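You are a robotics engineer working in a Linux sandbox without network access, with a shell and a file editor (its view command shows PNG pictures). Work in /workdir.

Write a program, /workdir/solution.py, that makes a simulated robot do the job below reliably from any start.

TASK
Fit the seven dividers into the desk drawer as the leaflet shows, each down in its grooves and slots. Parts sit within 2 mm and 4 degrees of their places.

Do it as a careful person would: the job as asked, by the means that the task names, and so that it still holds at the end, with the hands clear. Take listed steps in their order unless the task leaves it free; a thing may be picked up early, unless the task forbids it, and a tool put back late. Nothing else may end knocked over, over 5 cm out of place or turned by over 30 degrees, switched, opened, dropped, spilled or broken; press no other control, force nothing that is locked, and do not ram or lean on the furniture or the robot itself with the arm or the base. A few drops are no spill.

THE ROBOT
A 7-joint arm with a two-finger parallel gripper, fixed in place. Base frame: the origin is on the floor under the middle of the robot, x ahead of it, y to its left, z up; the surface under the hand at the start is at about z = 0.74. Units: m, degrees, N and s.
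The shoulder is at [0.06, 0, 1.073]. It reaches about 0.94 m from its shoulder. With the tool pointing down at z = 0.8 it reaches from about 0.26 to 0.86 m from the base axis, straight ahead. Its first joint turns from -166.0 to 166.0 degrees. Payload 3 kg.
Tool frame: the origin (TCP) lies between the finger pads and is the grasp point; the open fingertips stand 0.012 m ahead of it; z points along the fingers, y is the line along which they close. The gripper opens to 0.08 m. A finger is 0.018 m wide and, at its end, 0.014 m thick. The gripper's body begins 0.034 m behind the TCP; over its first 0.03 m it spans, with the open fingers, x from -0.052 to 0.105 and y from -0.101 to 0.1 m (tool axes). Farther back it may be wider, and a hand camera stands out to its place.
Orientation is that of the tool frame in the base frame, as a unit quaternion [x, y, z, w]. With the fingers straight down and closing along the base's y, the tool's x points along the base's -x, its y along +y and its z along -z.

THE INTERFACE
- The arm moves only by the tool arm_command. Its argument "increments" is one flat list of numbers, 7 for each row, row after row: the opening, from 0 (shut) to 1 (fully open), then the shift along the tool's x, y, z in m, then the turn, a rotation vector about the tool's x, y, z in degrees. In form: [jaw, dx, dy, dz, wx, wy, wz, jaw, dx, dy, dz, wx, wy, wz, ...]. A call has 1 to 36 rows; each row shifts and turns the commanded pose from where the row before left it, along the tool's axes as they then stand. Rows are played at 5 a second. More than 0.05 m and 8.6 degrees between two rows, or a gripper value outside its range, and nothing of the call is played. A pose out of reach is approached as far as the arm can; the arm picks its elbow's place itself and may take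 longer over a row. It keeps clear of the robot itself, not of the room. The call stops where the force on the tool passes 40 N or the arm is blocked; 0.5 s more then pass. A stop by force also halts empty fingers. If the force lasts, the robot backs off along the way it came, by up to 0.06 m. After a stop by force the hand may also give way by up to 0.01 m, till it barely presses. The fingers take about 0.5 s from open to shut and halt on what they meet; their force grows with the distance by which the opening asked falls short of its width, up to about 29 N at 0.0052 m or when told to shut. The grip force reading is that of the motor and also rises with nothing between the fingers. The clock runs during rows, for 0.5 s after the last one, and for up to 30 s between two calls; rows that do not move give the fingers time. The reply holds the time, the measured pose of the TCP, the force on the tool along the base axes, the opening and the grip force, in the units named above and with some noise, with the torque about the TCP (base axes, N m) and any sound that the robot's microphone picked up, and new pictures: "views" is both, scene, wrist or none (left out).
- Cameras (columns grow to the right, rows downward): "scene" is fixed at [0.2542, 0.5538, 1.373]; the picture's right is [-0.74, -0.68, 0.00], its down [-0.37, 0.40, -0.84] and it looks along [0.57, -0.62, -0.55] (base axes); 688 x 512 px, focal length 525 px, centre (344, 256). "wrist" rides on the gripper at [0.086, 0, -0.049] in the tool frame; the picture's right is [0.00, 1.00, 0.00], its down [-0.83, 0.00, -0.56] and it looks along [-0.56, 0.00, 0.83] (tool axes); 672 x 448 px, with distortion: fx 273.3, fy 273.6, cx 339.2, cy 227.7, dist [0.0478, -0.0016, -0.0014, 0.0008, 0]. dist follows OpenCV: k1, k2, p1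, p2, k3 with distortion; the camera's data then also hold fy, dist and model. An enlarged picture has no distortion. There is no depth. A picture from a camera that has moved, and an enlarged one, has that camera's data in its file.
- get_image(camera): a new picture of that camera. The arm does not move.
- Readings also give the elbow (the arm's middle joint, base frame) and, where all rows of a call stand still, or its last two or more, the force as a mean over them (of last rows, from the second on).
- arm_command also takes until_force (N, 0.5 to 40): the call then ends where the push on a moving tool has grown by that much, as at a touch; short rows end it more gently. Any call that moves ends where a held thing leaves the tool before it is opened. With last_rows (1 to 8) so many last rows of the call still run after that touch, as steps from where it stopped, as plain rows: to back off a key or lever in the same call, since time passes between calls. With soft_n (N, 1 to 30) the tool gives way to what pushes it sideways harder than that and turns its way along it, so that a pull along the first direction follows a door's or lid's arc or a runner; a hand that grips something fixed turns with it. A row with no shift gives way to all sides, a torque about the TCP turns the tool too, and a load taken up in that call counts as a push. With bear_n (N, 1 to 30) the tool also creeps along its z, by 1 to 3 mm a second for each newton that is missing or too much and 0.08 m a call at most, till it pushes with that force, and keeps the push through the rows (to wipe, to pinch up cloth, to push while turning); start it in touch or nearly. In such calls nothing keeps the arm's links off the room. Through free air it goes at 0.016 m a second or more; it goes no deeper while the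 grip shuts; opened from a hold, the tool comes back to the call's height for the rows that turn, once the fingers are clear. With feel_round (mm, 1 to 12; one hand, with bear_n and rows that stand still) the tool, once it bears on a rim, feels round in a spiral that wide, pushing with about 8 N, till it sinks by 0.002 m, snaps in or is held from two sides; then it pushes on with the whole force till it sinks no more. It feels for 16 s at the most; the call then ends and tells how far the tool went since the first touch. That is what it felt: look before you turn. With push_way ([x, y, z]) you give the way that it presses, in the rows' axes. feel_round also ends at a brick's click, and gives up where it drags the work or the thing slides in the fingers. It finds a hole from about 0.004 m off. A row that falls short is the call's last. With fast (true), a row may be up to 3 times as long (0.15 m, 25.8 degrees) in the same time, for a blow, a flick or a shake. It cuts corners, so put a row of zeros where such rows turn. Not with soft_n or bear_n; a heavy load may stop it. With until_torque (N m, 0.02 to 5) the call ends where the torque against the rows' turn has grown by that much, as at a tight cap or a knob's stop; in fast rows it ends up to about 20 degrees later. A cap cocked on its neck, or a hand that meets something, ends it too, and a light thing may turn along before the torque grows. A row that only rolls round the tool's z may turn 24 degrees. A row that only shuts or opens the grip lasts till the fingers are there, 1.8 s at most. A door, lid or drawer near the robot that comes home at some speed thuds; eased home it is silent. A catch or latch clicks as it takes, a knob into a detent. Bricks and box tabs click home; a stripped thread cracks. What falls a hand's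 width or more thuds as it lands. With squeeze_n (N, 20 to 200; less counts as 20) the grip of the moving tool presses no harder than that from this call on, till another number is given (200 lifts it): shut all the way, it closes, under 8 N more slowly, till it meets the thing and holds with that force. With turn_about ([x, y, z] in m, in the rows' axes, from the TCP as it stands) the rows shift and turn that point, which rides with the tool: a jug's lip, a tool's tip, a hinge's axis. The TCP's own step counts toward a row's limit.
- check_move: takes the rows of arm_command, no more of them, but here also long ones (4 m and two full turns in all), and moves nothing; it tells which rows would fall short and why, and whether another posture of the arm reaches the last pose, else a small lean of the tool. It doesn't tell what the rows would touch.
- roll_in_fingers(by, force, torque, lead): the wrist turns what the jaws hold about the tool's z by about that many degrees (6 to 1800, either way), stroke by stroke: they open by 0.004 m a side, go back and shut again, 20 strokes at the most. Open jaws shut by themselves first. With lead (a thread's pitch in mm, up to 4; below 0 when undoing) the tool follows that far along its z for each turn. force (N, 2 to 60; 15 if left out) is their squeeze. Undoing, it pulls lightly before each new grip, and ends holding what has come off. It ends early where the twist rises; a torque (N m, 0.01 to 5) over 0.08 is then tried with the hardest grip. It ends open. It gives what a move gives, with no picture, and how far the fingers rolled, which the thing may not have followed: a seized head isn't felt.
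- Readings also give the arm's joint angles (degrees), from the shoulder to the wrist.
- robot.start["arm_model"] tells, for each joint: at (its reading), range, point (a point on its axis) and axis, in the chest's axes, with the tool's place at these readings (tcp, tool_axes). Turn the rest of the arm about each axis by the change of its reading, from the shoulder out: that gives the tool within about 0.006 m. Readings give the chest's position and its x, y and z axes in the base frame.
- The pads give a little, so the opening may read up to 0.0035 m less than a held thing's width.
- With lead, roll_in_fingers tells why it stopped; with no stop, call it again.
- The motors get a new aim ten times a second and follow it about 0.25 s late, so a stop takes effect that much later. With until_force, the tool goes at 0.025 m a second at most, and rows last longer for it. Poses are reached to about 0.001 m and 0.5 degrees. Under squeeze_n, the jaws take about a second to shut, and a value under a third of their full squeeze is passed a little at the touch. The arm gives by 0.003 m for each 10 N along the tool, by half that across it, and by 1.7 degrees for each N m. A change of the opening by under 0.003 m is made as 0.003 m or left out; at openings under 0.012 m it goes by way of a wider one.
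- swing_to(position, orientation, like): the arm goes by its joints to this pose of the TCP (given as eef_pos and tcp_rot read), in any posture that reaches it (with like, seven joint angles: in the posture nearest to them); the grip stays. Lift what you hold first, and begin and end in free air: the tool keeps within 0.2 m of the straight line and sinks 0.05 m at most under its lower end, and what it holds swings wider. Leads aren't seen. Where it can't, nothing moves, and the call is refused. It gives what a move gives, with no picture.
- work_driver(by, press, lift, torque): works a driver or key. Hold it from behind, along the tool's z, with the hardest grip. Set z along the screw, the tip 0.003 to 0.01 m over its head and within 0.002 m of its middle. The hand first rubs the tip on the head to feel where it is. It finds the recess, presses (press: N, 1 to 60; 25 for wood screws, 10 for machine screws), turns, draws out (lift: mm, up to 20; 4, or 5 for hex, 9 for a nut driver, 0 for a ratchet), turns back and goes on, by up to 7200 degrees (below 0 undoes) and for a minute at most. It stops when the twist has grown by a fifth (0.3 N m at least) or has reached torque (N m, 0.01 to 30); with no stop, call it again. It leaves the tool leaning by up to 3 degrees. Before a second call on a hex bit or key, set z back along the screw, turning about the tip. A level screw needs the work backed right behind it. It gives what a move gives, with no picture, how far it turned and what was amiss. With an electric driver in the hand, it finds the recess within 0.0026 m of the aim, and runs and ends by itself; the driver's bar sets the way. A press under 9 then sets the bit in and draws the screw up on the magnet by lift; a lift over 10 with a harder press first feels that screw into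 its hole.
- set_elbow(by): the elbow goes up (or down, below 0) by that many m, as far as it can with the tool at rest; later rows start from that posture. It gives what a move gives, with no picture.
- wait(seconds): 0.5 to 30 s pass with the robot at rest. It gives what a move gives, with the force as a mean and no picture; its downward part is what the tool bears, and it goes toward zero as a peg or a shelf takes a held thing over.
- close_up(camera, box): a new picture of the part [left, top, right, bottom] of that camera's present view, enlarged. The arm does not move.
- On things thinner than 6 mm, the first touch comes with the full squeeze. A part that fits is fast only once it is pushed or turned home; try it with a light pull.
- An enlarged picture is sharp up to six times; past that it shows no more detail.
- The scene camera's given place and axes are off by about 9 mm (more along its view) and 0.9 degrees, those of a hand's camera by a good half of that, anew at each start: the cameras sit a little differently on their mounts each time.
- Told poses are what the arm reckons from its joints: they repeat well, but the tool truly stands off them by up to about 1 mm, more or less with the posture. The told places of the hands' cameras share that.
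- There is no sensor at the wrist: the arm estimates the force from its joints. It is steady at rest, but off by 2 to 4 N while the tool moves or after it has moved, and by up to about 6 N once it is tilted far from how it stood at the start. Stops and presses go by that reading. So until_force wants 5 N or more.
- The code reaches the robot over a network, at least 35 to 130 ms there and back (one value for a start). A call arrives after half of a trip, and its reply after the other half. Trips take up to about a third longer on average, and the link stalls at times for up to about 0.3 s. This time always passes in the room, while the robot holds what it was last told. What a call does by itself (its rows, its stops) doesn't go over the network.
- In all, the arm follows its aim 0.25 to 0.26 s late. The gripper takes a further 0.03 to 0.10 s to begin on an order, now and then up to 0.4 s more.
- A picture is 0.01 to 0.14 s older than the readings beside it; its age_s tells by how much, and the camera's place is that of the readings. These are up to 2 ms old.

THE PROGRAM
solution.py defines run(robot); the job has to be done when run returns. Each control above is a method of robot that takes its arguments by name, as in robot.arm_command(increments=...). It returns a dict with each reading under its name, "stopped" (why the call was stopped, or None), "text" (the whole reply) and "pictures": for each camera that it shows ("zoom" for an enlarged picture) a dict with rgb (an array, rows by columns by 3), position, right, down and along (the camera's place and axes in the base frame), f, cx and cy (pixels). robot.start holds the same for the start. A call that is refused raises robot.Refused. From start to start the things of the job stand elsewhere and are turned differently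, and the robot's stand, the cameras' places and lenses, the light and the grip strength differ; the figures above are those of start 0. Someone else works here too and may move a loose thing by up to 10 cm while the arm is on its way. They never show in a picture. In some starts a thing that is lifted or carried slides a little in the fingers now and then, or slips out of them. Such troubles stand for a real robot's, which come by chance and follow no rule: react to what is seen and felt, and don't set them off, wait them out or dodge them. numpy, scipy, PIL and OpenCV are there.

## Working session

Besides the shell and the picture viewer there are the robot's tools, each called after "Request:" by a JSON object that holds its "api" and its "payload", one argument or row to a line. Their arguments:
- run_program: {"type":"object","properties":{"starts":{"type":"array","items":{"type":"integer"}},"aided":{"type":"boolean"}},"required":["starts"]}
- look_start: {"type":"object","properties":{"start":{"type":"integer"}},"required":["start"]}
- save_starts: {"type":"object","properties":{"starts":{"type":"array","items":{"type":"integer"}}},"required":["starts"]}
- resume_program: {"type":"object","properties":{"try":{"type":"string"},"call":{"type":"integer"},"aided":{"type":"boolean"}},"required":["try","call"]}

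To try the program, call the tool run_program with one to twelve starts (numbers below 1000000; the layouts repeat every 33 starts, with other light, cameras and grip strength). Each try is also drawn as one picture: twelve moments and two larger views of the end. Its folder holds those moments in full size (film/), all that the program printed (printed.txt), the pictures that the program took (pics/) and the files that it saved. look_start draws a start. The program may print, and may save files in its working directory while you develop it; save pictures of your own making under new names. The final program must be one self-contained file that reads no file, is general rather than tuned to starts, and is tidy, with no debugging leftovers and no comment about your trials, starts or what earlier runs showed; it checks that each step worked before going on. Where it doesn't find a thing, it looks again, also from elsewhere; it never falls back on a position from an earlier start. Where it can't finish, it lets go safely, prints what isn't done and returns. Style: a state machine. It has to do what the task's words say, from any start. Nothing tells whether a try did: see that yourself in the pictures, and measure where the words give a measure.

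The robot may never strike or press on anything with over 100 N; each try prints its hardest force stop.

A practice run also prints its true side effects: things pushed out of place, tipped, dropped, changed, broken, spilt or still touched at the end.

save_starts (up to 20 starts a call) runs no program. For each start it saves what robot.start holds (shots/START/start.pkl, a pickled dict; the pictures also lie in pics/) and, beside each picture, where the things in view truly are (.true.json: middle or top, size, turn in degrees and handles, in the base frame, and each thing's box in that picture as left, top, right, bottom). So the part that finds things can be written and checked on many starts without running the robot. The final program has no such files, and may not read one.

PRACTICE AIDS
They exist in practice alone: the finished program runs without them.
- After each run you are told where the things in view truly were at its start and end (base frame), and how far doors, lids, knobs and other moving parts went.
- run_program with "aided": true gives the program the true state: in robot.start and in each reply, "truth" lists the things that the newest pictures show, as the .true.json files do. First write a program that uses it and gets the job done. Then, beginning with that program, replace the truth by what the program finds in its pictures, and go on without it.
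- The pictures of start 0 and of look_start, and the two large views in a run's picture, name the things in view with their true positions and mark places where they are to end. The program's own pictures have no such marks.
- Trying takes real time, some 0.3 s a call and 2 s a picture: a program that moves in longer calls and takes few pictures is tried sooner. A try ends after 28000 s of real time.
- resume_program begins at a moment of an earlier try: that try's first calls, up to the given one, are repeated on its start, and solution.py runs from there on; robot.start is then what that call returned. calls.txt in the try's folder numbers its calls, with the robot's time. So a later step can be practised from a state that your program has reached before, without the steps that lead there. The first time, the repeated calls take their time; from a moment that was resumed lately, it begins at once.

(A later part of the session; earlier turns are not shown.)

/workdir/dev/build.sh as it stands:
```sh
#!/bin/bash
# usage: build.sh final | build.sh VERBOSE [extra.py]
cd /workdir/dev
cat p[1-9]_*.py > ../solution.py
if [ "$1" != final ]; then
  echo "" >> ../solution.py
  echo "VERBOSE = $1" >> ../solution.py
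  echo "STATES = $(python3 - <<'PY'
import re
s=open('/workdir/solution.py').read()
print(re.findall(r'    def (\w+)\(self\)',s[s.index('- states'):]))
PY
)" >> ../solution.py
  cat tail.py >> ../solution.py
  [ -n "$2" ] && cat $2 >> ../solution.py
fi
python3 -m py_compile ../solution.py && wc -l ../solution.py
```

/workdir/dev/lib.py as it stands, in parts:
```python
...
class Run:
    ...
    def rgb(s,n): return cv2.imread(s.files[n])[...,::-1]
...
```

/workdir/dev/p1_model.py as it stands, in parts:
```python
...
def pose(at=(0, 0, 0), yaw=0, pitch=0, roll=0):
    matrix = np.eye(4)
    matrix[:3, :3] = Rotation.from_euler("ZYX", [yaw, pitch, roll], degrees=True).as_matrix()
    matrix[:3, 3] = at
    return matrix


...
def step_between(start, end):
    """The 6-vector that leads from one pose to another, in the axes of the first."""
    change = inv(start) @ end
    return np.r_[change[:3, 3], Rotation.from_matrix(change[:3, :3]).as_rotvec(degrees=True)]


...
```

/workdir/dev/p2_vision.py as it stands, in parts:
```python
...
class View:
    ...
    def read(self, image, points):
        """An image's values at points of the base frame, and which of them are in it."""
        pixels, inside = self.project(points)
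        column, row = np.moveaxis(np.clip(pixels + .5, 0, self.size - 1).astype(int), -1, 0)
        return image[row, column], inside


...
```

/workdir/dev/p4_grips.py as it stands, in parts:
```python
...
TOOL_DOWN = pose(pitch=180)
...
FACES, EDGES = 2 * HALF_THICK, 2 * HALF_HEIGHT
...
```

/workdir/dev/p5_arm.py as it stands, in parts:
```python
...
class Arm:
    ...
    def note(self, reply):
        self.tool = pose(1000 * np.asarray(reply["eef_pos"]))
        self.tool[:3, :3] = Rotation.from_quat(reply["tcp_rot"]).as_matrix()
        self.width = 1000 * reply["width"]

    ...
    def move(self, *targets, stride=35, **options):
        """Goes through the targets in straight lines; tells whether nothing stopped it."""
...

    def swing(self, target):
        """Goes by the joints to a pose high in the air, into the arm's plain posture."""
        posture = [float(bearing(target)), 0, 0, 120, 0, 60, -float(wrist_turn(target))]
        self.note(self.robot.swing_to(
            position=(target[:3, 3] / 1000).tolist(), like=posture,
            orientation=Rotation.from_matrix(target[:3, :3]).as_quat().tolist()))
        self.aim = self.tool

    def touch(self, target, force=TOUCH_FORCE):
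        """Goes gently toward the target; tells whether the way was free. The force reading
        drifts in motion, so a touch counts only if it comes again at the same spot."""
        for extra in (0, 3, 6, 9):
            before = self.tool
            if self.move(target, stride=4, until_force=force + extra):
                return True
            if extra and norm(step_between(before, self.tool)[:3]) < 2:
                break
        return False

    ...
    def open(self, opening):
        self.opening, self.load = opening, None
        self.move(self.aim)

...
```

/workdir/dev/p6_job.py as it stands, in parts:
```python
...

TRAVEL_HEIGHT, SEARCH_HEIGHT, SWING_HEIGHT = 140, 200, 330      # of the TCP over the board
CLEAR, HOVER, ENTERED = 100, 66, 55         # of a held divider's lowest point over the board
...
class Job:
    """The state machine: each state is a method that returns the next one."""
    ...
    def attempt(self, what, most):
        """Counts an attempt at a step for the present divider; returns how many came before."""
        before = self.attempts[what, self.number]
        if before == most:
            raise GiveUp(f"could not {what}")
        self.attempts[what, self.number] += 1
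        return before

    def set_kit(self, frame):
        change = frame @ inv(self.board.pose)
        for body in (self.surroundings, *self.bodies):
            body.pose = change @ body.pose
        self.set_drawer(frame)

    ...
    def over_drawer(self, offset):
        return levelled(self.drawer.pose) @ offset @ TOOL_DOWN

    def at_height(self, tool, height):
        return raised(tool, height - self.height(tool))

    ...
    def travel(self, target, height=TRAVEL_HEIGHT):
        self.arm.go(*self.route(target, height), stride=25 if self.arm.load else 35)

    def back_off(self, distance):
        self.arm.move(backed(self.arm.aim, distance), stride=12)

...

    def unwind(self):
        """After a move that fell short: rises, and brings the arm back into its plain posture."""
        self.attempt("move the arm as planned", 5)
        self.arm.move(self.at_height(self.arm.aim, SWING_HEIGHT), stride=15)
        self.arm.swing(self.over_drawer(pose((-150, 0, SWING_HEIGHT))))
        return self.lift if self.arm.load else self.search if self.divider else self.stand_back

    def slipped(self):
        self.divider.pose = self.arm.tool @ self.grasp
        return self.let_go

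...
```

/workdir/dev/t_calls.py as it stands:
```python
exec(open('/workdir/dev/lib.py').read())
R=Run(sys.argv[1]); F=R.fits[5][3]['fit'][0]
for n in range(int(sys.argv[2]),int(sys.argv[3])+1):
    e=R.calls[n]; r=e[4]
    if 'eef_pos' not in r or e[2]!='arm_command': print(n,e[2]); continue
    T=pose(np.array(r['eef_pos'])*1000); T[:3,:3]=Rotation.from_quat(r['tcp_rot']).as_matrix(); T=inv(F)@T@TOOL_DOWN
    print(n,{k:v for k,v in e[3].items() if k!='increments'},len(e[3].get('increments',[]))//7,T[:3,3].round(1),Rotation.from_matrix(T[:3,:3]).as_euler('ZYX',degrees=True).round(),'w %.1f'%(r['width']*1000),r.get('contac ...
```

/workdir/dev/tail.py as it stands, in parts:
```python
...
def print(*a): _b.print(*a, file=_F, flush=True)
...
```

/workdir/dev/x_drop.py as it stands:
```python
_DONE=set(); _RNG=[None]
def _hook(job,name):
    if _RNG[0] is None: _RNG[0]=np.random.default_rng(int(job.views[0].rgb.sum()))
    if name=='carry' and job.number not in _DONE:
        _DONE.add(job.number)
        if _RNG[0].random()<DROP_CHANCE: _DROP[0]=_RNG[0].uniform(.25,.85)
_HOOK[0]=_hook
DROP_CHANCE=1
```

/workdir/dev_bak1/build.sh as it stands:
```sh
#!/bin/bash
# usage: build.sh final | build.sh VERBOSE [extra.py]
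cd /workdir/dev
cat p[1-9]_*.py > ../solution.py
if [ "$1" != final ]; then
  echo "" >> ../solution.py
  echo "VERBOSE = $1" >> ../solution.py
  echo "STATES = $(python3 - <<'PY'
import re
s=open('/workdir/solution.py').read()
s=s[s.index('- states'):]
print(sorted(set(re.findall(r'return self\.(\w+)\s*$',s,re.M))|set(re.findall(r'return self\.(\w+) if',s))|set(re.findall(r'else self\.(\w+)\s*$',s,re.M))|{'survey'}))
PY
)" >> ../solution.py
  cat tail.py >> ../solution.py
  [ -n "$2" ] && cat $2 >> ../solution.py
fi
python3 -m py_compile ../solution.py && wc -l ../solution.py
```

```bash
cd /workdir/dev; cat > x_unw.py <<'E'
def _run(robot):
    robot.start['pictures'].update(robot.get_image(camera='scene')['pictures'])
    job=Job(robot); job.set_kit(pose((673,-60,755))); job.arm.opening=0; job.arm.load=FACES
    job.number=4; job.divider=job.dividers[4]; job.grasp=inv(pose((-35,0,14))@TOOL_DOWN)
    def j(t=''):
        r=robot.wait(seconds=.5); job.arm.note(r); job.arm.aim=job.arm.tool
        print(t,[l for l in r['text'].split('\n') if l.startswith(('joint a','eef','elbow','t:'))])
    j('start')
    robot.set_elbow(by=.3); j('elbow at stuck')
    T=job.over_drawer(pose((-150,0,330)))
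    for like in ([-6,0,0,120,0,60,-6],None):
        try:
            kw=dict(like=like) if like else {}
            robot.swing_to(position=(T[:3,3]/1000).tolist(),orientation=Rotation.from_matrix(T[:3,:3]).as_quat().tolist(),**kw); j('swung %s'%like); break
        except robot.Refused as e: print('refused',like,e)
    robot.set_elbow(by=.3); j('elbow')
    print('All seven')
E
./build.sh 1 x_unw.py
```

```text
1536 ../solution.py
```

Request:
{"api": "resume_program", "payload": {
  "try": "019_start20",
  "call": 391,
  "aided": true
}}

```text
start 20: the program ran to its end; ended at 696 s after 8 calls; force stops 0; side effects: div short1 is still touched; picture: runs/022_start20/film.png
truly, at the start (base frame, m): long divider middle [0.665, 0.165, 0.78], turned 0.0 degrees; long divider middle [0.665, 0.21, 0.78], turned 0.0 degrees; cross divider middle [0.665, 0.255, 0.78], turned 0.0 degrees; cross divider middle [0.665, 0.3, 0.78], turned 0.0 degrees; short divider middle [0.665, -0.295, 0.78], turned 0.0 degrees; short divider middle [0.665, -0.345, 0.78], turned 0.0 degrees; short divider middle [0.665, -0.395, 0.78], turned 0.0 degrees; grooved desk drawer middle [0.658, -0.06, 0.792], turned -90.0 degrees
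truly, at the end (base frame, m): long divider middle [0.708, -0.061, 0.786], turned -90.0 degrees; long divider middle [0.638, -0.061, 0.786], turned -90.0 degrees; cross divider middle [0.673, -0.112, 0.786], turned 180.0 degrees; cross divider middle [0.673, -0.011, 0.786], turned 0.0 degrees; short divider middle [0.606, -0.037, 0.913], turned 23.0 degrees; short divider middle [0.665, -0.345, 0.78], turned 0.0 degrees; short divider middle [0.665, -0.395, 0.78], turned 0.0 degrees; grooved desk drawer middle [0.656, -0.061, 0.792], turned -90.0 degrees; divider kit board middle [0.665, -0.06, 0.756], turned -90.0 degrees; divider leaflet middle [0.971, -0.088, 0.873], turned -84.0 degrees
All seven
```

```bash
cd /workdir; cat runs/022*/trace.txt | cut -c1-300 | tail -12
```

```text
start ['t: 691.8', 'eef_pos: [0.5705, -0.0464, 0.9207]', 'joint angles: [38.1, 29.5, -35.5, 110.1, 163.1, -32.7, -179.4]', 'elbow: [0.2581, 0.094, 1.3149]']
elbow at stuck ['t: 693.7', 'eef_pos: [0.5705, -0.0464, 0.9208]', 'joint angles: [38.1, 29.5, -35.5, 110.1, 163.1, -32.7, -179.4]', 'elbow: [0.2581, 0.094, 1.3149]']
refused [-6, 0, 0, 120, 0, 60, -6] it found no way there; nothing moved
refused None it found no way there; nothing moved
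elbow ['t: 695.7', 'eef_pos: [0.5705, -0.0464, 0.9208]', 'joint angles: [38.1, 29.5, -35.5, 110.1, 163.1, -32.7, -179.4]', 'elbow: [0.2581, 0.094, 1.3149]']
All seven
```

```bash
cd /workdir/dev; python3 - <<'E'
exec(open('/workdir/dev/lib.py').read())
for nm in ('019_start21','019_start22','019_start23'):
    R=Run(nm)
    print([int(e[4]['joint angles'][2]) for n,e in R.calls.items() if 'joint angles' in e[4]][::6])
    print(min(e[4]['elbow'][2] for n,e in R.calls.items() if 'elbow' in e[4]))
E
```

```text
[-6, -5, 3, 2, 2, -2, 7, 6, 1, 7, 7, 0, 10, 8, 9, -8, 6, 2, -13, -4, -16, -7, -13, -20, -19, -11, -15, -21, -37, -35, -113, -101, -94, -102, -103, -88, -102, -91, -91, -114, -102, -95, -99, -94, -102, -101, -98, -112, -111, -95, -91, -102, -95, -100, -86, -88, -97, -84]
1.0519
[-5, -3, 5, 2, 2, -16, -8, -10, 40, 37, 25, 39, 26, 43, 45, 27, 29, 28, 16, 40, 42, 52, 45, 43, 56, 45, 58, 26, 43, 44, 41, 39, 52, 44, 49, 44, 38, 61, 43, 47, 48, 44, 40, 40, 47, 63]
1.13
[-15, -12, 0, 2, 2, -23, -20, 70, 63, 61, 51, 71, 50, 70, 58, 47, 44, 31, 49, 29, 32, 28, 30, 35, 27, 29, 24, 22, 32, 22, 28, 35, 66, 76, 76, 77, 85, 77, 80, 81, 68, 70, 82, 77, 81, 80, 87, 72, 85, 93, 67, 87, 77, 86]
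1.0189
```

```bash
cd /workdir/dev; python3 - <<'E'
s=open('p5_arm.py').read()
a=s.index("    def swing(self"); b=s.index("    def touch(self")
s=s[:a]+'''    def raise_elbow(self):
        """Brings the elbow back up where a slanted grip has left it out to the side."""
        if abs(self.joints[2]) > 25:
            self.note(self.robot.set_elbow(by=.3))

'''+s[b:]
s=s.replace('''        self.width = 1000 * reply["width"]''','''        self.width, self.joints = 1000 * reply["width"], reply["joint angles"]''')
open('p5_arm.py','w').write(s)
s=open('p6_job.py').read()
s=s.replace("TRAVEL_HEIGHT, SEARCH_HEIGHT, SWING_HEIGHT = 140, 200, 330      # of the TCP over the board","TRAVEL_HEIGHT, SEARCH_HEIGHT = 140, 200     # of the TCP over the board")
a=s.index("    def unwind(self)"); b=s.index("    def slipped(self)")
s=s[:a]+'''    def unwind(self):
        """After a move that fell short: rises, and tries again from the arm's plain posture."""
        count = self.attempt("move the arm as planned", 6)
        self.arm.move(self.at_height(self.arm.aim, SEARCH_HEIGHT + 20 * count), stride=15)
        self.arm.raise_elbow()
        self.travel(self.over_drawer(pose((-100, 0, SEARCH_HEIGHT), 45 * (count % 3))))
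        return self.lift if self.arm.load else self.search if self.divider else self.stand_back

'''+s[b:]
s=s.replace('''stride=25 if self.arm.load else 35)
''','''stride=25 if self.arm.load else 35)
        if target[2, 2] < -.95:
            self.arm.raise_elbow()
''')
open('p6_job.py','w').write(s)
E
./build.sh 0 x_drop.py
```

```text
1527 ../solution.py
```

Request:
{"api": "run_program", "payload": {
  "starts": [20,25,26,27],
  "aided": true
}}

```text
start 20: the program ran to its end; ended at 812 s after 440 calls; force stops 0; side effects: none; picture: runs/023_start20/film.png
truly, at the start (base frame, m): long divider middle [0.665, 0.165, 0.78], turned 0.0 degrees; long divider middle [0.665, 0.21, 0.78], turned 0.0 degrees; cross divider middle [0.665, 0.255, 0.78], turned 0.0 degrees; cross divider middle [0.665, 0.3, 0.78], turned 0.0 degrees; short divider middle [0.665, -0.295, 0.78], turned 0.0 degrees; short divider middle [0.665, -0.345, 0.78], turned 0.0 degrees; short divider middle [0.665, -0.395, 0.78], turned 0.0 degrees; grooved desk drawer middle [0.658, -0.06, 0.792], turned -90.0 degrees
truly, at the end (base frame, m): long divider middle [0.71, -0.061, 0.786], turned 90.0 degrees; long divider middle [0.64, -0.06, 0.786], turned 90.0 degrees; cross divider middle [0.674, -0.011, 0.786], turned 0.0 degrees; cross divider middle [0.674, -0.111, 0.786], turned 0.0 degrees; short divider middle [0.644, 0.04, 0.786], turned 0.0 degrees; short divider middle [0.643, -0.061, 0.786], turned 0.0 degrees; short divider middle [0.644, -0.161, 0.786], turned 0.0 degrees; grooved desk drawer middle [0.657, -0.061, 0.792], turned -90.0 degrees; divider kit board middle [0.665, -0.06, 0.756], turned -90.0 degrees; divider leaflet middle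 [0.971, -0.088, 0.873], turned -84.0 degrees
truly, parts that move: first panel cam turns from 0 (shut) to 170 (open) degrees: -0 at the start, -0 to -0 on the way, -0 at the end

start 25: the program ran to its end; ended at 1219 s after 629 calls; force stops 0; side effects: none; picture: runs/023_start25/film.png
truly, at the start (base frame, m): long divider middle [0.424, 0.587, 0.78], turned 45.0 degrees; long divider middle [0.392, 0.619, 0.78], turned 45.0 degrees; cross divider middle [0.361, 0.651, 0.78], turned 45.0 degrees; cross divider middle [0.329, 0.682, 0.78], turned 45.0 degrees; short divider middle [0.75, 0.262, 0.78], turned 45.0 degrees; short divider middle [0.785, 0.226, 0.78], turned 45.0 degrees; short divider middle [0.82, 0.191, 0.78], turned 45.0 degrees
truly, at the end (base frame, m): long divider middle [0.615, 0.459, 0.786], turned -45.0 degrees; long divider middle [0.566, 0.409, 0.786], turned -45.0 degrees; cross divider middle [0.555, 0.468, 0.786], turned -135.0 degrees; cross divider middle [0.627, 0.398, 0.786], turned 45.0 degrees; short divider middle [0.498, 0.482, 0.786], turned 45.0 degrees; short divider middle [0.569, 0.412, 0.786], turned 45.0 degrees; short divider middle [0.64, 0.341, 0.786], turned 45.0 degrees; grooved desk drawer middle [0.579, 0.421, 0.792], turned -45.0 degrees; divider kit board middle [0.583, 0.428, 0.756], turned -45.0 degrees; divider leaflet middle [0.772, 0.688, 0.873], turned -50.0 degrees

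start 26: the program ran to its end; ended at 1855 s after 871 calls; force stops 0; side effects: none; picture: runs/023_start26/film.png
truly, at the start (base frame, m): long divider middle [0.665, 0.215, 0.78], turned 0.0 degrees; long divider middle [0.665, 0.26, 0.78], turned 0.0 degrees; cross divider middle [0.665, 0.305, 0.78], turned 0.0 degrees; cross divider middle [0.665, 0.35, 0.78], turned 0.0 degrees; short divider middle [0.665, -0.245, 0.78], turned 0.0 degrees; short divider middle [0.665, -0.295, 0.78], turned 0.0 degrees; short divider middle [0.665, -0.345, 0.78], turned 0.0 degrees; grooved desk drawer middle [0.658, -0.01, 0.792], turned -90.0 degrees; divider kit board middle [0.665, -0.01, 0.756], turned -90.0 degrees
truly, at the end (base frame, m): long divider middle [0.709, -0.022, 0.786], turned -90.0 degrees; long divider middle [0.639, -0.022, 0.786], turned 90.0 degrees; cross divider middle [0.674, -0.072, 0.786], turned 0.0 degrees; cross divider middle [0.674, 0.029, 0.786], turned 180.0 degrees; short divider middle [0.643, 0.078, 0.786], turned 0.0 degrees; short divider middle [0.643, -0.021, 0.786], turned 0.0 degrees; short divider middle [0.642, -0.121, 0.786], turned 0.0 degrees; grooved desk drawer middle [0.656, -0.022, 0.792], turned -90.0 degrees; divider kit board middle [0.664, -0.022, 0.756], turned -90.0 degrees; divider leaflet middle [0.957, -0.056, 0.873], turned -92.0 degrees; trolley kit board middle [0.67, 0.01, 0.56], turned -90.0 degrees
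truly, parts that move: first panel cam turns from 0 (shut) to 170 (open) degrees: -0 at the start, -0 to -0 on the way, -0 at the end; second panel cam turns from 0 (shut) to 170 (open) degrees: -0 at the start, -0 to -0 on the way, -0 at the end; island right top drawer slides from 0 (shut) to 351 (open) mm: 0 at the start, 0 to 0 on the way, 0 at the end

start 27: the program ran to its end; ended at 1399 s after 667 calls; force stops 1, the hardest at 40 N; side effects: none; picture: runs/023_start27/film.png
truly, at the start (base frame, m): long divider middle [0.665, 0.215, 0.78], turned 0.0 degrees; long divider middle [0.665, 0.26, 0.78], turned 0.0 degrees; cross divider middle [0.665, 0.305, 0.78], turned 0.0 degrees; cross divider middle [0.665, 0.35, 0.78], turned 0.0 degrees; short divider middle [0.665, -0.245, 0.78], turned 0.0 degrees; short divider middle [0.665, -0.295, 0.78], turned 0.0 degrees; short divider middle [0.665, -0.345, 0.78], turned 0.0 degrees
truly, at the end (base frame, m): long divider middle [0.711, -0.009, 0.786], turned -89.0 degrees; long divider middle [0.641, -0.01, 0.786], turned 91.0 degrees; cross divider middle [0.676, -0.059, 0.786], turned 0.0 degrees; cross divider middle [0.675, 0.041, 0.786], turned 0.0 degrees; short divider middle [0.644, 0.091, 0.786], turned 0.0 degrees; short divider middle [0.645, -0.009, 0.786], turned 0.0 degrees; short divider middle [0.646, -0.11, 0.786], turned 0.0 degrees; grooved desk drawer middle [0.658, -0.01, 0.792], turned -90.0 degrees; divider kit board middle [0.665, -0.01, 0.756], turned -90.0 degrees; divider leaflet middle [0.981, -0.024, 0.873], turned -81.0 degrees
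truly, parts that move: first panel cam turns from 0 (shut) to 170 (open) degrees: -0 at the start, -0 to -0 on the way, -0 at the end; blue cordless driver direction switch slides from 0 (shut) to 14 (open) mm: 0 at the start, 0 to 0 on the way, 0 at the end; second panel cam turns from 0 (shut) to 170 (open) degrees: -0 at the start, -0 to -0 on the way, -0 at the end; island right top drawer slides from 0 (shut) to 351 (open) mm: 0 at the start, 0 to 0 on the way, 0 at the end
```

```bash
cd /workdir/dev; python3 sum.py 023; python3 - <<'E'
exec(open('/workdir/dev/lib.py').read())
for d in sorted(glob.glob('/workdir/runs/023_*')):
    R=Run(d.split('/')[-1])
    print([(int(R.calls[n-1][4]['joint angles'][2]),int(e[4]['joint angles'][2])) for n,e in R.calls.items() if e[2]=='set_elbow'],min(e[4]['elbow'][2] for n,e in R.calls.items() if 'elbow' in e[4]))
E
```

```text
023_start20 
  #0 carry slip@20 (-5,211,25|12,0,18) F15 
  #1 carry slip@67 (-33,16,61|-95,11,-1) F0 
  #2 carry slip@112 (-6,225,25|-180,-0,-0) F0 
  #3 carry slip@156 (-7,212,25|0,0,0) F0 
  #4 carry slip@202 (-22,-62,58|0,-0,-90) E0 lay@224 (-129,-34,76|90,-0,-91) F35 
  #5 carry slip@275 (-25,-105,58|2,0,-90) E0 lay@299 (-128,-35,76|90,0,-91) F35 
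  #6 carry slip@353 (-17,-259,20|0,0,90) E6 lay@375 (-127,34,76|-90,-0,91) F35 regrip@403
023_start25 
  #0 carry slip@20 (40,100,50|-114,15,-96) E0 
  #0 lay slip@42 (-45,45,41|-101,12,-92) E0 lay@65 (-128,36,76|90,-0,-90) F35 
  #1 carry slip@125 (12,102,54|65,-17,86)!err 1,3,-0 E0 lay@147 (-127,36,76|-90,0,91) F35 
  #2 carry slip@206 (-6,84,60|-180,-2,-90) E0 lay@228 (-126,36,76|90,-0,-91) F35 enter[2]>align@270 
  #3 carry slip@297 (-4,41,83|179,-2,0) F0 
  #4 carry slip@342 (-22,34,58|6,0,-91) E0 lay@364 (-127,-36,76|90,0,-91) F35 carry[4]>regrip@392 regrip@395 
  #5 carry slip@434 (-15,-229,43|-0,0,0) F0 
  #6 carry slip@482 (-9,-365,12|-0,0,113) E18 take-FAIL@494 (-8,-367,26|-1,0,180) F0 lay-BLOCKED@522 unwind@527 lay@534 (-107,38,70|-90,0,-120)!err -0,3,-1 E6 lay@564 (-126,-32,76|90,0,-92)!err -0,3,-0 F35 regrip@593
023_start26 
  #0 carry slip@20 (-1,232,63|43,5,94) E0 lay@42 (-128,34,76|90,-0,-91) F35 regrip@72 
  #1 carry slip@105 (6,245,19|-160,-0,-45) F25 regrip@128 (-10,316,25|-0,0,-5) F0 
  #2 lift slip@178 (-11,336,26|-0,0,-72) E6 take-FAIL@191 (-11,336,26|0,-0,-72) E12 take-FAIL@209 (-11,336,26|-180,-0,72) E6 take-FAIL@225 (-11,336,26|-180,-0,72) E6 take-FAIL@241 (-11,336,26|180,-0,71) E12 take-FAIL@258 (-11,336,26|0,0,-71) E12 take-FAIL@274 (-11,336,25|-180,0,76) E6 take-FAIL@291 (-11,336,26|-180,0,72) E6 take-FAIL@308 (-11,336,26|-180,-0,71) E12 take-FAIL@325 stand_back@338 (-11,348,25|-180,0,180) twin pick-FAIL@363 scan scan (-12,357,25|0,-0,5) drag@389 scan scan (15,358,25|-180,0,-179) F8 lay-BLOCKED@428 unwind@431 lay@438 search-BLOCKED@449 unwind@451 (-126,-34,76|-88,0,91) F35 
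  #2 carry slip@476 (-85,-44,50|74,16,-55) F35 regrip@499 (-12,347,26|-180,0,-0) F0 
  #3 carry slip@551 (-6,231,25|-179,0,0) F0 scan scan scan (-10,-236,26|0,-0,-0) F0 
  #4 carry slip@636 (-24,75,58|6,-0,-90) E0 lay@660 (-128,-35,76|91,0,-91) F35 (-10,-286,25|0,-0,-0) F0 
  #5 carry slip@733 (-12,-229,43|0,-0,-0) F0 (-10,-336,25|-0,-0,-0) F0 
  #6 carry slip@793 (-19,-95,58|-2,0,-90) E6 lay@815 (-128,-34,76|90,0,-91) F35
023_start27 
  #0 carry slip@20 (-13,202,13|0,0,-63) F45 regrip@44 
  #1 carry slip@85 (12,248,18|-159,-0,-49) F25 regrip@108 (-11,316,25|-180,-0,5) F0 
  #2 carry slip@163 (-6,177,22|-180,0,-33) twin (-6,177,22|-0,0,33) drag@204 (-4,190,7|-180,-0,-77) drag@218 (64,189,7|-0,-0,76) E0 lay@244 (-127,36,76|90,-0,-91) F35 
  #3 carry slip@274 (-46,-4,68|31,5,93) E0 lay@298 (-127,37,76|90,-0,-91) F35 
  #4 carry slip@353 (-17,-89,58|1,-0,-90) E6 lay@376 (-126,-35,76|90,0,-91) F35 
  #5 carry slip@430 (-10,-266,15|0,0,59) F45 lay@455 (-125,38,76|-91,-0,91) F35 
  #6 carry slip@509 (-23,-168,33|0,-0,0) FORCE@525 drag@520 (36,-168,32|-0,-5,0) drag@535 (34,-168,32|0,-5,-0) drag@549 (25,-168,31|2,-5,-0) drag@563 (27,-197,7|3,-0,100) drag@577 (82,-196,7|-0,0,101) E6 lay@602 (-127,37,76|-90,0,91) F35 regrip@631
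[(-25, -25), (-28, -10), (-111, -141), (-124, -157), (-142, -156), (-125, -158), (-138, -152), (-123, -142), (-128, -142), (-136, -149), (-87, -32), (-31, -20)] 1.0582
[(26, 17), (64, 16), (26, 26), (69, 27), (64, 26), (25, 6), (61, 29), (27, 27), (42, 30), (48, 48), (40, 24), (28, 28), (-47, -32), (-50, -10), (80, 41)] 1.0631
[(30, 30), (33, 17), (-26, -26), (-31, -31), (30, 30), (30, 30), (96, 104), (79, 69), (51, 44), (87, 136), (106, 154), (126, 141), (130, 140), (136, 155), (124, 158), (135, 160), (131, 155), (123, 153), (125, 135), (110, 134), (116, 133), (105, 133), (133, 149), (121, 133), (131, 145), (118, 132), (67, 32), (27, 27), (30, 30), (28, 28), (25, 25), (29, 29), (-110, -139), (-131, -158)] 1.0729
[(34, 34), (-37, -37), (-28, -28), (-98, -133), (-132, -163), (-121, -130), (-137, -137), (-131, -141), (-84, -25), (-25, -25), (-112, -139), (-122, -144), (-143, -157), (-123, -149), (-118, -162), (-73, -34), (-34, -24), (-35, -9), (109, 114), (110, 137), (119, 154)] 0.9879
```

```bash
cd /workdir/dev; python3 t_calls.py 023_start26 191 199 | grep -v get_image; python3 t_calls.py 023_start26 209 215| grep -v get_image; grep -h "^plan\[2\]" ../runs/023_start26/trace.txt | head -3; grep -h "out of reach" ../runs/023*/trace.txt | sed 's/t:.*(row [0-9]*: //; s/short by.*//' | cut -c1-80; python3 - <<'E'
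exec(open('/workdir/dev/lib.py').read())
R=Run('023_start26')
ns=[n for n in sorted(R.files) if 184<=n<=196]; print(ns)
cv2.imwrite('/workdir/pics/o.png',np.hstack([R.rgb(n) for n in ns[-3:]])[...,::-1])
E
```

```text
191 {} 36 [-17.1 324.2 194.9] [-180.    0.    0.] w 64.0 [-0.9, 1.1, 0.5] 
192 {} 8 [-17.  324.1  58.7] [-179.    0.  -13.] w 64.0 [-0.6, 0.2, 0.2] 
193 set_elbow
195 {} 3 [-16.7 326.4  51.4] [-180.    0.  -12.] w 64.0 [-0.6, 0.1, 1.2] 
196 {'until_force': 6} 10 [-16.5 326.4  50.2] [-180.    0.  -12.] w 64.0 [-1.0, 0.5, 0.8] stopped in row 2: the force on the tool changed by
197 {'until_force': 9} 10 [-16.4 327.2  50. ] [-179.    1.  -12.] w 64.0 [0.2, 0.4, 1.0] stopped in row 3: the force on the tool changed by
198 {} 3 [-17.3 326.7  49.7] [-180.    1.  -12.] w 75.9 [0.1, 0.0, 0.7] 
199 {} 6 [-16.8 318.1  88.8] [-180.    1.  -12.] w 75.9 [-0.9, 0.9, 0.9] 
209 {} 17 [ -5.  326.4  61.1] [ 0. -0.  6.] w 64.0 [-0.5, 0.5, 0.0] 
211 {} 3 [ -5.6 328.1  53.9] [ 0. -0.  6.] w 64.0 [-0.9, 1.1, 0.5] 
212 {'until_force': 6} 11 [ -4.9 329.1  53.4] [-0. -0.  6.] w 64.0 [-1.3, 0.6, 1.5] stopped in row 3: the force on the tool changed by
213 {'until_force': 9} 10 [ -5.2 329.   53.2] [ 0. -0.  7.] w 63.8 [-0.7, 0.4, 3.1] stopped in row 3: the force on the tool changed by
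214 {} 3 [ -6.3 328.6  52.2] [0. 0. 6.] w 75.9 [-0.5, 0.1, 1.8] 
215 {} 6 [ -5.4 323.9  92.3] [0. 0. 6.] w 75.9 [-0.8, -0.4, -0.3] 
plan[2] 170-170 > take cost 0.4 open 20 size 4 tilt 5 turn -27 tool [-49.   0.  14.   0.  -0.   0.] lean 0
plan[2] 190-190 > take cost 5.7 open 64 size 50 tilt 13 turn 154 tool [ -0.  -2.  -0. -84.  -0.   0.] lean 6
plan[2] 208-208 > take cost 7.1 open 64 size 50 tilt 7 turn -26 tool [12. -1. -0. 78. -0. -0.] lean 12
   ! 526 joint 6 at its end (1 is at the shoulder); 
   ! 542 the arm can't take that pose from this posture; 
   ! 429 joint 6 at its end (1 is at the shoulder); 
[185, 187, 189, 194]
```

View /workdir/pics/o.png

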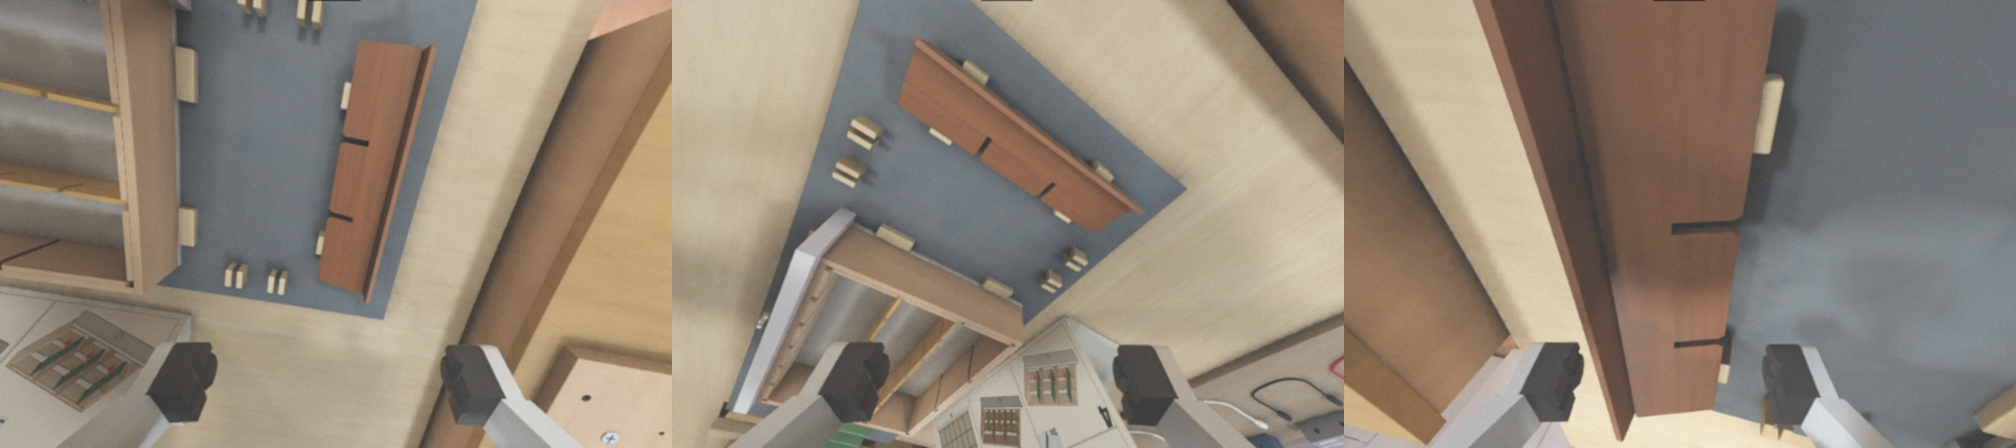

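```bash
cd /workdir/dev; python3 t_calls.py 023_start27 520 526; python3 t_calls.py 023_start27 535 541 | tail -4;  python3 t_calls.py 023_start25 494 502 | grep -v get_; grep -h "^plan\[6\]" ../runs/023_start25/trace.txt | head -1; python3 t_calls.py 023_start25 388 396 | grep -v get_; python3 - <<'E'
exec(open('/workdir/dev/lib.py').read())
R=Run('023_start25')
for e in R.fits:
    if 388<e[1]<396 and e[2]!='drawer':
        f=e[3]['fit']; print(e[1],e[2],e[3]['spread'][:3],step_between(np.eye(4),inv(f[0])@e[3]['tool']@TOOL_DOWN).round(1),round(f[1],2),round(f[2]))
E
```

```text
520 check_move
521 {} 17 [ -48.5 -184.2  109. ] [-98.   8.  -3.] w 0.0 [0.8, -0.5, -0.3] 
522 set_elbow
523 {'until_force': 5} 14 [ -50.  -178.6   70.2] [-98.   8.  -3.] w 0.0 [0.9, -1.4, -0.5] stopped in row 12: the force on the tool changed b
524 {'until_force': 8} 4 [ -49.9 -178.2   70.1] [-98.   9.  -3.] w 0.0 [0.9, -1.7, 0.2] stopped in row 3: the force on the tool changed by
525 {'bear_n': 5} 25 [   2.5 -177.2   67.3] [-98.   9.  -3.] w 0.0 [1.3, 0.3, 0.6] stopped in row 13: the force on the tool passed it
526 {} 5 [   3.1 -182.3   96.8] [-98.   9.  -3.] w 0.0 [1.6, -0.6, -1.9] 
538 {'until_force': 8} 4 [  78.7 -169.5   74.7] [ 5. -1.  4.] w 0.0 [1.5, -0.3, -0.4] stopped in row 3: the force on the tool changed by
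539 {'bear_n': 5} 14 [ 129.2 -164.3   71.9] [ 5. -1.  4.] w 0.0 [0.4, 0.3, -0.4] 
540 {} 5 [ 128.4 -167.1  102.4] [ 5. -1.  4.] w 0.0 [1.1, -0.6, -1.5] 
541 {} 13 [-30.   -0.9 200.9] [ 0. -0.  1.] w 79.9 [0.7, -0.8, -1.3] 
494 {} 18 [ -24.4 -370.5   55.8] [-0.  0.  5.] w 63.7 [-2.1, 1.3, -1.6] 
496 {} 4 [ -23.3 -369.7   48.2] [-0.  0.  5.] w 63.7 [-0.6, -0.1, -0.1] 
497 {'until_force': 6} 11 [ -23.1 -368.    17.6] [-1. -0.  4.] w 63.7 [-1.1, 0.4, 2.2] 
498 {} 3 [ -22.7 -369.6   20.8] [-1. -0.  3.] w 3.9 [0.2, 1.7, 1.9] stopped in row 3: the held thing left the tool; th
499 {'until_force': 25} 7 [ -22.  -368.7   39.1] [-1. -0.  3.] w 3.9 [0.5, 0.7, -0.9] 
500 {} 3 [ -22.  -368.7   39. ] [-1. -0.  3.] w 3.9 [0.6, 0.5, -1.1] 
501 {} 3 [ -22.  -368.7   39. ] [-1. -0.  3.] w 16.1 [0.3, 0.6, -0.9] 
502 {} 6 [ -21.9 -371.5   79.2] [-1. -0.  3.] w 16.1 [-0.5, -0.6, -1.0] 
plan[6] 493-493 > take cost 12.3 open 64 size 50 tilt 5 turn 34 tool [ -14.    3.    0. -108.   -0.    0.] lean 18
388 {} 3 [-141.7  -70.3  102.6] [ 91.  -0. -56.] w 3.9 [0.1, 1.6, -1.9] 
389 {'until_force': 20} 10 [-142.   -69.9  132.1] [ 91.  -0. -56.] w 3.9 [0.6, 2.3, -1.8] 
390 {} 5 [-142.   -70.3  166.5] [ 91.  -0. -56.] w 3.9 [0.7, 2.1, -2.4] 
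392 {} 29 [-68.3  98.6 130.6] [ 0.  0. -0.] w 3.9 [-0.3, 1.4, -0.3] 
393 set_elbow
395 {} 10 [-126.4  -36.7  131.6] [ 0. -0. -0.] w 3.9 [0.2, 0.9, 0.7] 
396 set_elbow
391 div4 (0.3, 0.3, 0.3) [-34.7  -0.9  14.3  -0.   -7.7   0. ] 0.49 274
391 div4 (4, 0.3, 12) [-32.9  -0.9  11.4  -0.   -9.7   0.1] 0.49 270
394 div4 (0.3, 0.3, 0.3) [-35.   -0.8  13.9  -0.   -4.7   0.2] 0.44 240
394 div4 (4, 0.3, 12) [-34.1  -0.9  20.    0.  -14.5   0. ] 0.4 223
```

```bash
cd /workdir/dev; wc -l p*.py; cat build.sh; cat p1_model.py
```

```text
  237 p1_model.py
  240 p2_vision.py
   95 p3_stray.py
  192 p4_grips.py
  110 p5_arm.py
  541 p6_job.py
 1415 total
#!/bin/bash
# usage: build.sh final | build.sh VERBOSE [extra.py]
cd /workdir/dev
cat p[1-9]_*.py > ../solution.py
if [ "$1" != final ]; then
  echo "" >> ../solution.py
  echo "VERBOSE = $1" >> ../solution.py
  echo "STATES = $(python3 - <<'PY'
import re
s=open('/workdir/solution.py').read()
print(re.findall(r'    def (\w+)\(self\)',s[s.index('- states'):]))
PY
)" >> ../solution.py
  cat tail.py >> ../solution.py
  [ -n "$2" ] && cat $2 >> ../solution.py
fi
python3 -m py_compile ../solution.py && wc -l ../solution.py
"""Fit the seven dividers into the desk drawer, as the leaflet shows.

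The leaflet's order: the two long dividers (slots up) into the side grooves, the two cross
dividers (slots down) from front to back, then the three short ones from the front wall over
both long ones.

The kit is found by its colours and then measured by fitting the edges of a model of it to
the hand camera's pictures. The held divider and the drawer are measured in the same picture,
so that errors of the arm and of the camera's mount drop out of the alignment.

Lengths are in mm and angles in degrees; poses are 4 x 4 matrices.
"""
from collections import Counter, namedtuple
from itertools import product

import cv2
import numpy as np
from numpy.linalg import inv, norm
from scipy.optimize import least_squares
from scipy.spatial.transform import Rotation

RANDOM = np.random.default_rng(0)


# ---------------------------------------------------------------------------------- poses

def pose(at=(0, 0, 0), yaw=0, pitch=0, roll=0):
    matrix = np.eye(4)
    matrix[:3, :3] = Rotation.from_euler("ZYX", [yaw, pitch, roll], degrees=True).as_matrix()
    matrix[:3, 3] = at
    return matrix


def motion(steps):
    """Poses from 6-vectors: a shift and a rotation vector."""
    steps = np.asarray(steps, float)
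    flat = steps.reshape(-1, 6)
    poses = np.tile(np.eye(4), (len(flat), 1, 1))
    poses[:, :3, :3] = Rotation.from_rotvec(flat[:, 3:], degrees=True).as_matrix()
    poses[:, :3, 3] = flat[:, :3]
    return poses.reshape(steps.shape[:-1] + (4, 4))


def along(axis, amounts):
    """Poses that shift along (0 to 2) or turn about (3 to 5) one axis."""
    return motion(np.multiply.outer(amounts, np.eye(6)[axis]))


def step_between(start, end):
    """The 6-vector that leads from one pose to another, in the axes of the first."""
    change = inv(start) @ end
    return np.r_[change[:3, 3], Rotation.from_matrix(change[:3, :3]).as_rotvec(degrees=True)]


def transform(poses, points):
    turns = np.swapaxes(poses[..., :3, :3], -1, -2)
    return np.asarray(points, float) @ turns + poses[..., None, :3, 3]


def raised(frame, height):
    return pose((0, 0, height)) @ frame


def heading(frame):
    return np.degrees(np.arctan2(frame[1, 0], frame[0, 0]))


def levelled(frame):
    return pose(frame[:3, 3], heading(frame))


def is_near(first, second, tolerances):
    return (np.abs(step_between(first, second)) < tolerances).all()


def distinct(poses, tolerances, most):
    """The numbers of the first poses that are not near one before them."""
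    kept = []
    for number, candidate in enumerate(poses):
        if not any(is_near(poses[other], candidate, tolerances) for other in kept):
            kept.append(number)
        if len(kept) == most:
            break
    return kept


# ---------------------------------------------------------------------- the model of the kit
# Drawer frame: the middle of its inside, on the board; x to the back, y to the left, z up.
# Divider frame: its middle; x along it, y through it, z up.

BOARD_TOP = 755
WALL_TOP, PANEL_TOP, FLOOR_TOP, HOLDER_TOP = 62, 74, 6, 18
HALF_HEIGHT, HALF_THICK, HALF_SLOT = 25, 2, 2.5
LONG_GROOVES, CROSS_GROOVES, SHORT_GROOVES = (35, -35), (50, -50), (100, 0, -100)

Kind = namedtuple("Kind", "name half slots slots_up reversible holder_blocks grips")
LONG = Kind("long", 153.5, (-100, -50, 0, 50, 100), True, True, 124, (0, -12, -25))
CROSS = Kind("cross", 108.5, (-35, 35), False, True, 70, (-54, -60, -66, -72, -78))
SHORT = Kind("short", 77.75, (-4.25, 65.75), False, False, 40, (-23, -29, -35, -41, -47))
FLIPS = [pose(), pose(roll=180), pose(yaw=180), pose(pitch=180)]

SEAT = FLOOR_TOP + HALF_HEIGHT
PLACES = ([(LONG, pose((x, 0, SEAT), 90)) for x in LONG_GROOVES]
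          + [(CROSS, pose((0, y, SEAT))) for y in CROSS_GROOVES]
          + [(SHORT, pose((-30.75, y, SEAT))) for y in SHORT_GROOVES])
HOLDERS = [(kind, pose((-10, y, HALF_HEIGHT)))
           for kind, ys in ((LONG, (225, 270)), (CROSS, (315, 360)), (SHORT, (-235, -285, -335)))
           for y in ys]

# Log brightness, log(red / green), log(green / blue).
COLOURS = {"table": (5.29, .07, .16), "board": (4.75, -.06, -.04), "block": (5.1, .08, .2),
           "white": (5.35, .01, .02), "wall": (5.1, .19, .2), "finger": (4.4, 0, 0),
           "long": (4.9, .25, .45), "cross": (4.5, .25, .13), "short": (4.74, -.17, .19)}
MATERIALS = list(COLOURS)


class Body:
    """A rigid thing: boxes that hide and obstruct, and edges that can be measured."""

    def __init__(self, boxes, edges=(), spacing=3):
        self.pose = np.eye(4)
        self.boxes = np.sort(np.array([box[1:] for box in boxes], float), axis=2)
        self.materials = np.array([MATERIALS.index(box[0]) for box in boxes])
        self.bounds = np.c_[self.boxes[..., 0].min(0), self.boxes[..., 1].max(0)][None]
        points, directions, numbers = [], [], []
        for number, (start, end) in enumerate(np.array(edges, float)):
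            length = norm(end - start)
            count = max(3, int(length / spacing))
            points += list(start + np.outer((np.arange(count) + 1) / (count + 1), end - start))
            directions += [(end - start) / length] * count
            numbers += [number] * count
        self.points, self.directions = np.array(points), np.array(directions)
        self.edge_numbers = np.array(numbers)


def make_board():
    boxes = [("board", (-170, 150), (-400, 400), (-15, 0))]
    for (kind, holder), end, side in product(HOLDERS, (-1, 1), (-1, 1)):
        x, y = holder[0, 3] + end * kind.holder_blocks, holder[1, 3]
        boxes.append(("block", (x - 10, x + 10), (y + 3 * side, y + 9 * side), (0, HOLDER_TOP)))
    for side, x in product((-1, 1), (-70, 66)):
        boxes.append(("block", (x - 20, x + 20), (163 * side, 178 * side), (0, 8)))
    return Body(boxes)


def make_surroundings():
    """The table, and the room that the leaflet may take up behind the board."""
    leaflet = [("table", (180 + z / 2, 400), (-280, 280), (-15, z + 15)) for z in range(0, 250, 40)]
    return Body([("table", (-600, 600), (-900, 900), (-60, -15)), *leaflet])


def make_drawer():
    boxes = [("white", (-105, 105), (-150, 150), (0, FLOOR_TOP)),
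             ("white", (-133, -117), (-174, 174), (0, PANEL_TOP)),
             ("block", (-152, -133), (-12, 12), (25, 50))]
    edges = [((116.8, -150, WALL_TOP), (116.8, 150, WALL_TOP))]
    edges += [((x, -172, PANEL_TOP), (x, 172, PANEL_TOP)) for x in (-132.8, -117)]
    for side in (-1, 1):
        boxes += [("wall", (-117, 117), (150 * side, 162 * side), (0, WALL_TOP)),
                  ("wall", (105 * side, 117 * side), (-162, 162), (0, WALL_TOP))]
        edges += [((-105, 161.8 * side, WALL_TOP), (113, 161.8 * side, WALL_TOP)),
                  ((-132, 173.7 * side, PANEL_TOP), (-118, 173.7 * side, PANEL_TOP)),
                  ((-117, 173.7 * side, 4), (-117, 173.7 * side, PANEL_TOP - 2))]
    walls = [(pose((0, 150, 0)), 105, LONG_GROOVES), (pose((0, -150, 0)), 105, LONG_GROOVES),
             (pose((105, 0, 0), 90), 150, CROSS_GROOVES),
             (pose((-105, 0, 0), 90), 150, CROSS_GROOVES + SHORT_GROOVES)]
    for wall, half, grooves in walls:
        cuts = [-half, *sorted(grooves), half]
        for (a, b), z in product(zip(cuts, cuts[1:]), (FLOOR_TOP, WALL_TOP)):
            edges.append(transform(wall, [(a + 5, 0, z), (b - 5, 0, z)]))
        for groove, side in product(grooves, (-HALF_SLOT, HALF_SLOT)):
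            edges.append(transform(wall, [(groove + side, 0, FLOOR_TOP + 2),
                                          (groove + side, 0, WALL_TOP - 4)]))
    return Body(boxes, edges)


class Divider(Body):
    def __init__(self, kind, holder):
        self.kind, self.holder, self.place = kind, holder, None
        up = 1 if kind.slots_up else -1
        half, top, thick = kind.half, HALF_HEIGHT * up, (-HALF_THICK, HALF_THICK)
        at_slotted, at_plain = (2, 3) if kind.slots_up else (3, 2)
        outline = [(2 - half, -top), (-half, at_plain * up - top),
                   (-half, top - at_slotted * up), (2 - half, top)]
        for slot in kind.slots:
            left, right = slot - HALF_SLOT, slot + HALF_SLOT
            outline += [(left - 2, top), (left, top - 3 * up), (left, 0),
                        (right, 0), (right, top - 3 * up), (right + 2, top)]
        outline += [(-x, z) for x, z in outline[3::-1]]
        edges = [((x, thick[0], z), (x, thick[1], z)) for x, z in outline]
        for (a, b), y in product(zip(outline, outline[1:] + outline[:1]), thick):
            if norm(np.subtract(a, b)) > 4:
                edges.append(((a[0], y, a[1]), (b[0], y, b[1])))
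        boxes = [(kind.name, (2 - half, half - 2), thick, (-top, 0)),
                 (kind.name, (-half, half), thick, (3 * up - top, 0))]
        cuts = [-half - HALF_SLOT, *kind.slots, half + HALF_SLOT]
        for a, b in zip(cuts, cuts[1:]):
            a, b = a + HALF_SLOT, b - HALF_SLOT
            boxes += [(kind.name, (a + 2, b - 2), thick, (-up, top)),
                      (kind.name, (a, b), thick, (-up, top - 3 * up))]
        super().__init__(boxes, edges, spacing=2)
        self.pose = holder


def make_fingers(opening):
    boxes = []
    for side in (-1, 1):
        inner = opening / 2 + .2
        boxes += [("finger", (-11, 11), (inner * side, (inner + 19) * side), (-9, 14)),
                  ("finger", (-13, 14), ((inner + 7) * side, (inner + 27) * side), (-22, -4)),
                  ("finger", (-13, 16), ((inner + 12) * side, (inner + 33) * side), (-60, -18))]
    return Body(boxes)


def first_hits(origin, rays, boxes, inset):
    """For each ray and box, the multiple of the ray at which it enters the box."""
    rays = np.where(np.abs(rays) < 1e-9, 1e-9, rays)[:, None]
    low = (boxes[..., 0] + inset - origin) / rays
    high = (boxes[..., 1] - inset - origin) / rays
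    enter, leave = np.minimum(low, high).max(2), np.maximum(low, high).min(2)
    return np.where((enter < leave) & (leave > 0), enter, np.inf)


def cast(origin, points, bodies, inset=.25):
    """The rays from origin through points: where each first meets a body, and what material."""
    nearest, materials = np.full(len(points), np.inf), np.zeros(len(points), int)
    for body in bodies:
        start = transform(inv(body.pose), [origin])[0]
        rays = transform(inv(body.pose), points) - start
        near = np.flatnonzero(first_hits(start, rays, body.bounds, inset)[:, 0] < nearest)
        hits = first_hits(start, rays[near], body.boxes, inset)
        closer = hits.min(1) < nearest[near]
        nearest[near[closer]] = hits.min(1)[closer]
        materials[near[closer]] = body.materials[hits.argmin(1)[closer]]
    return nearest, materials
```

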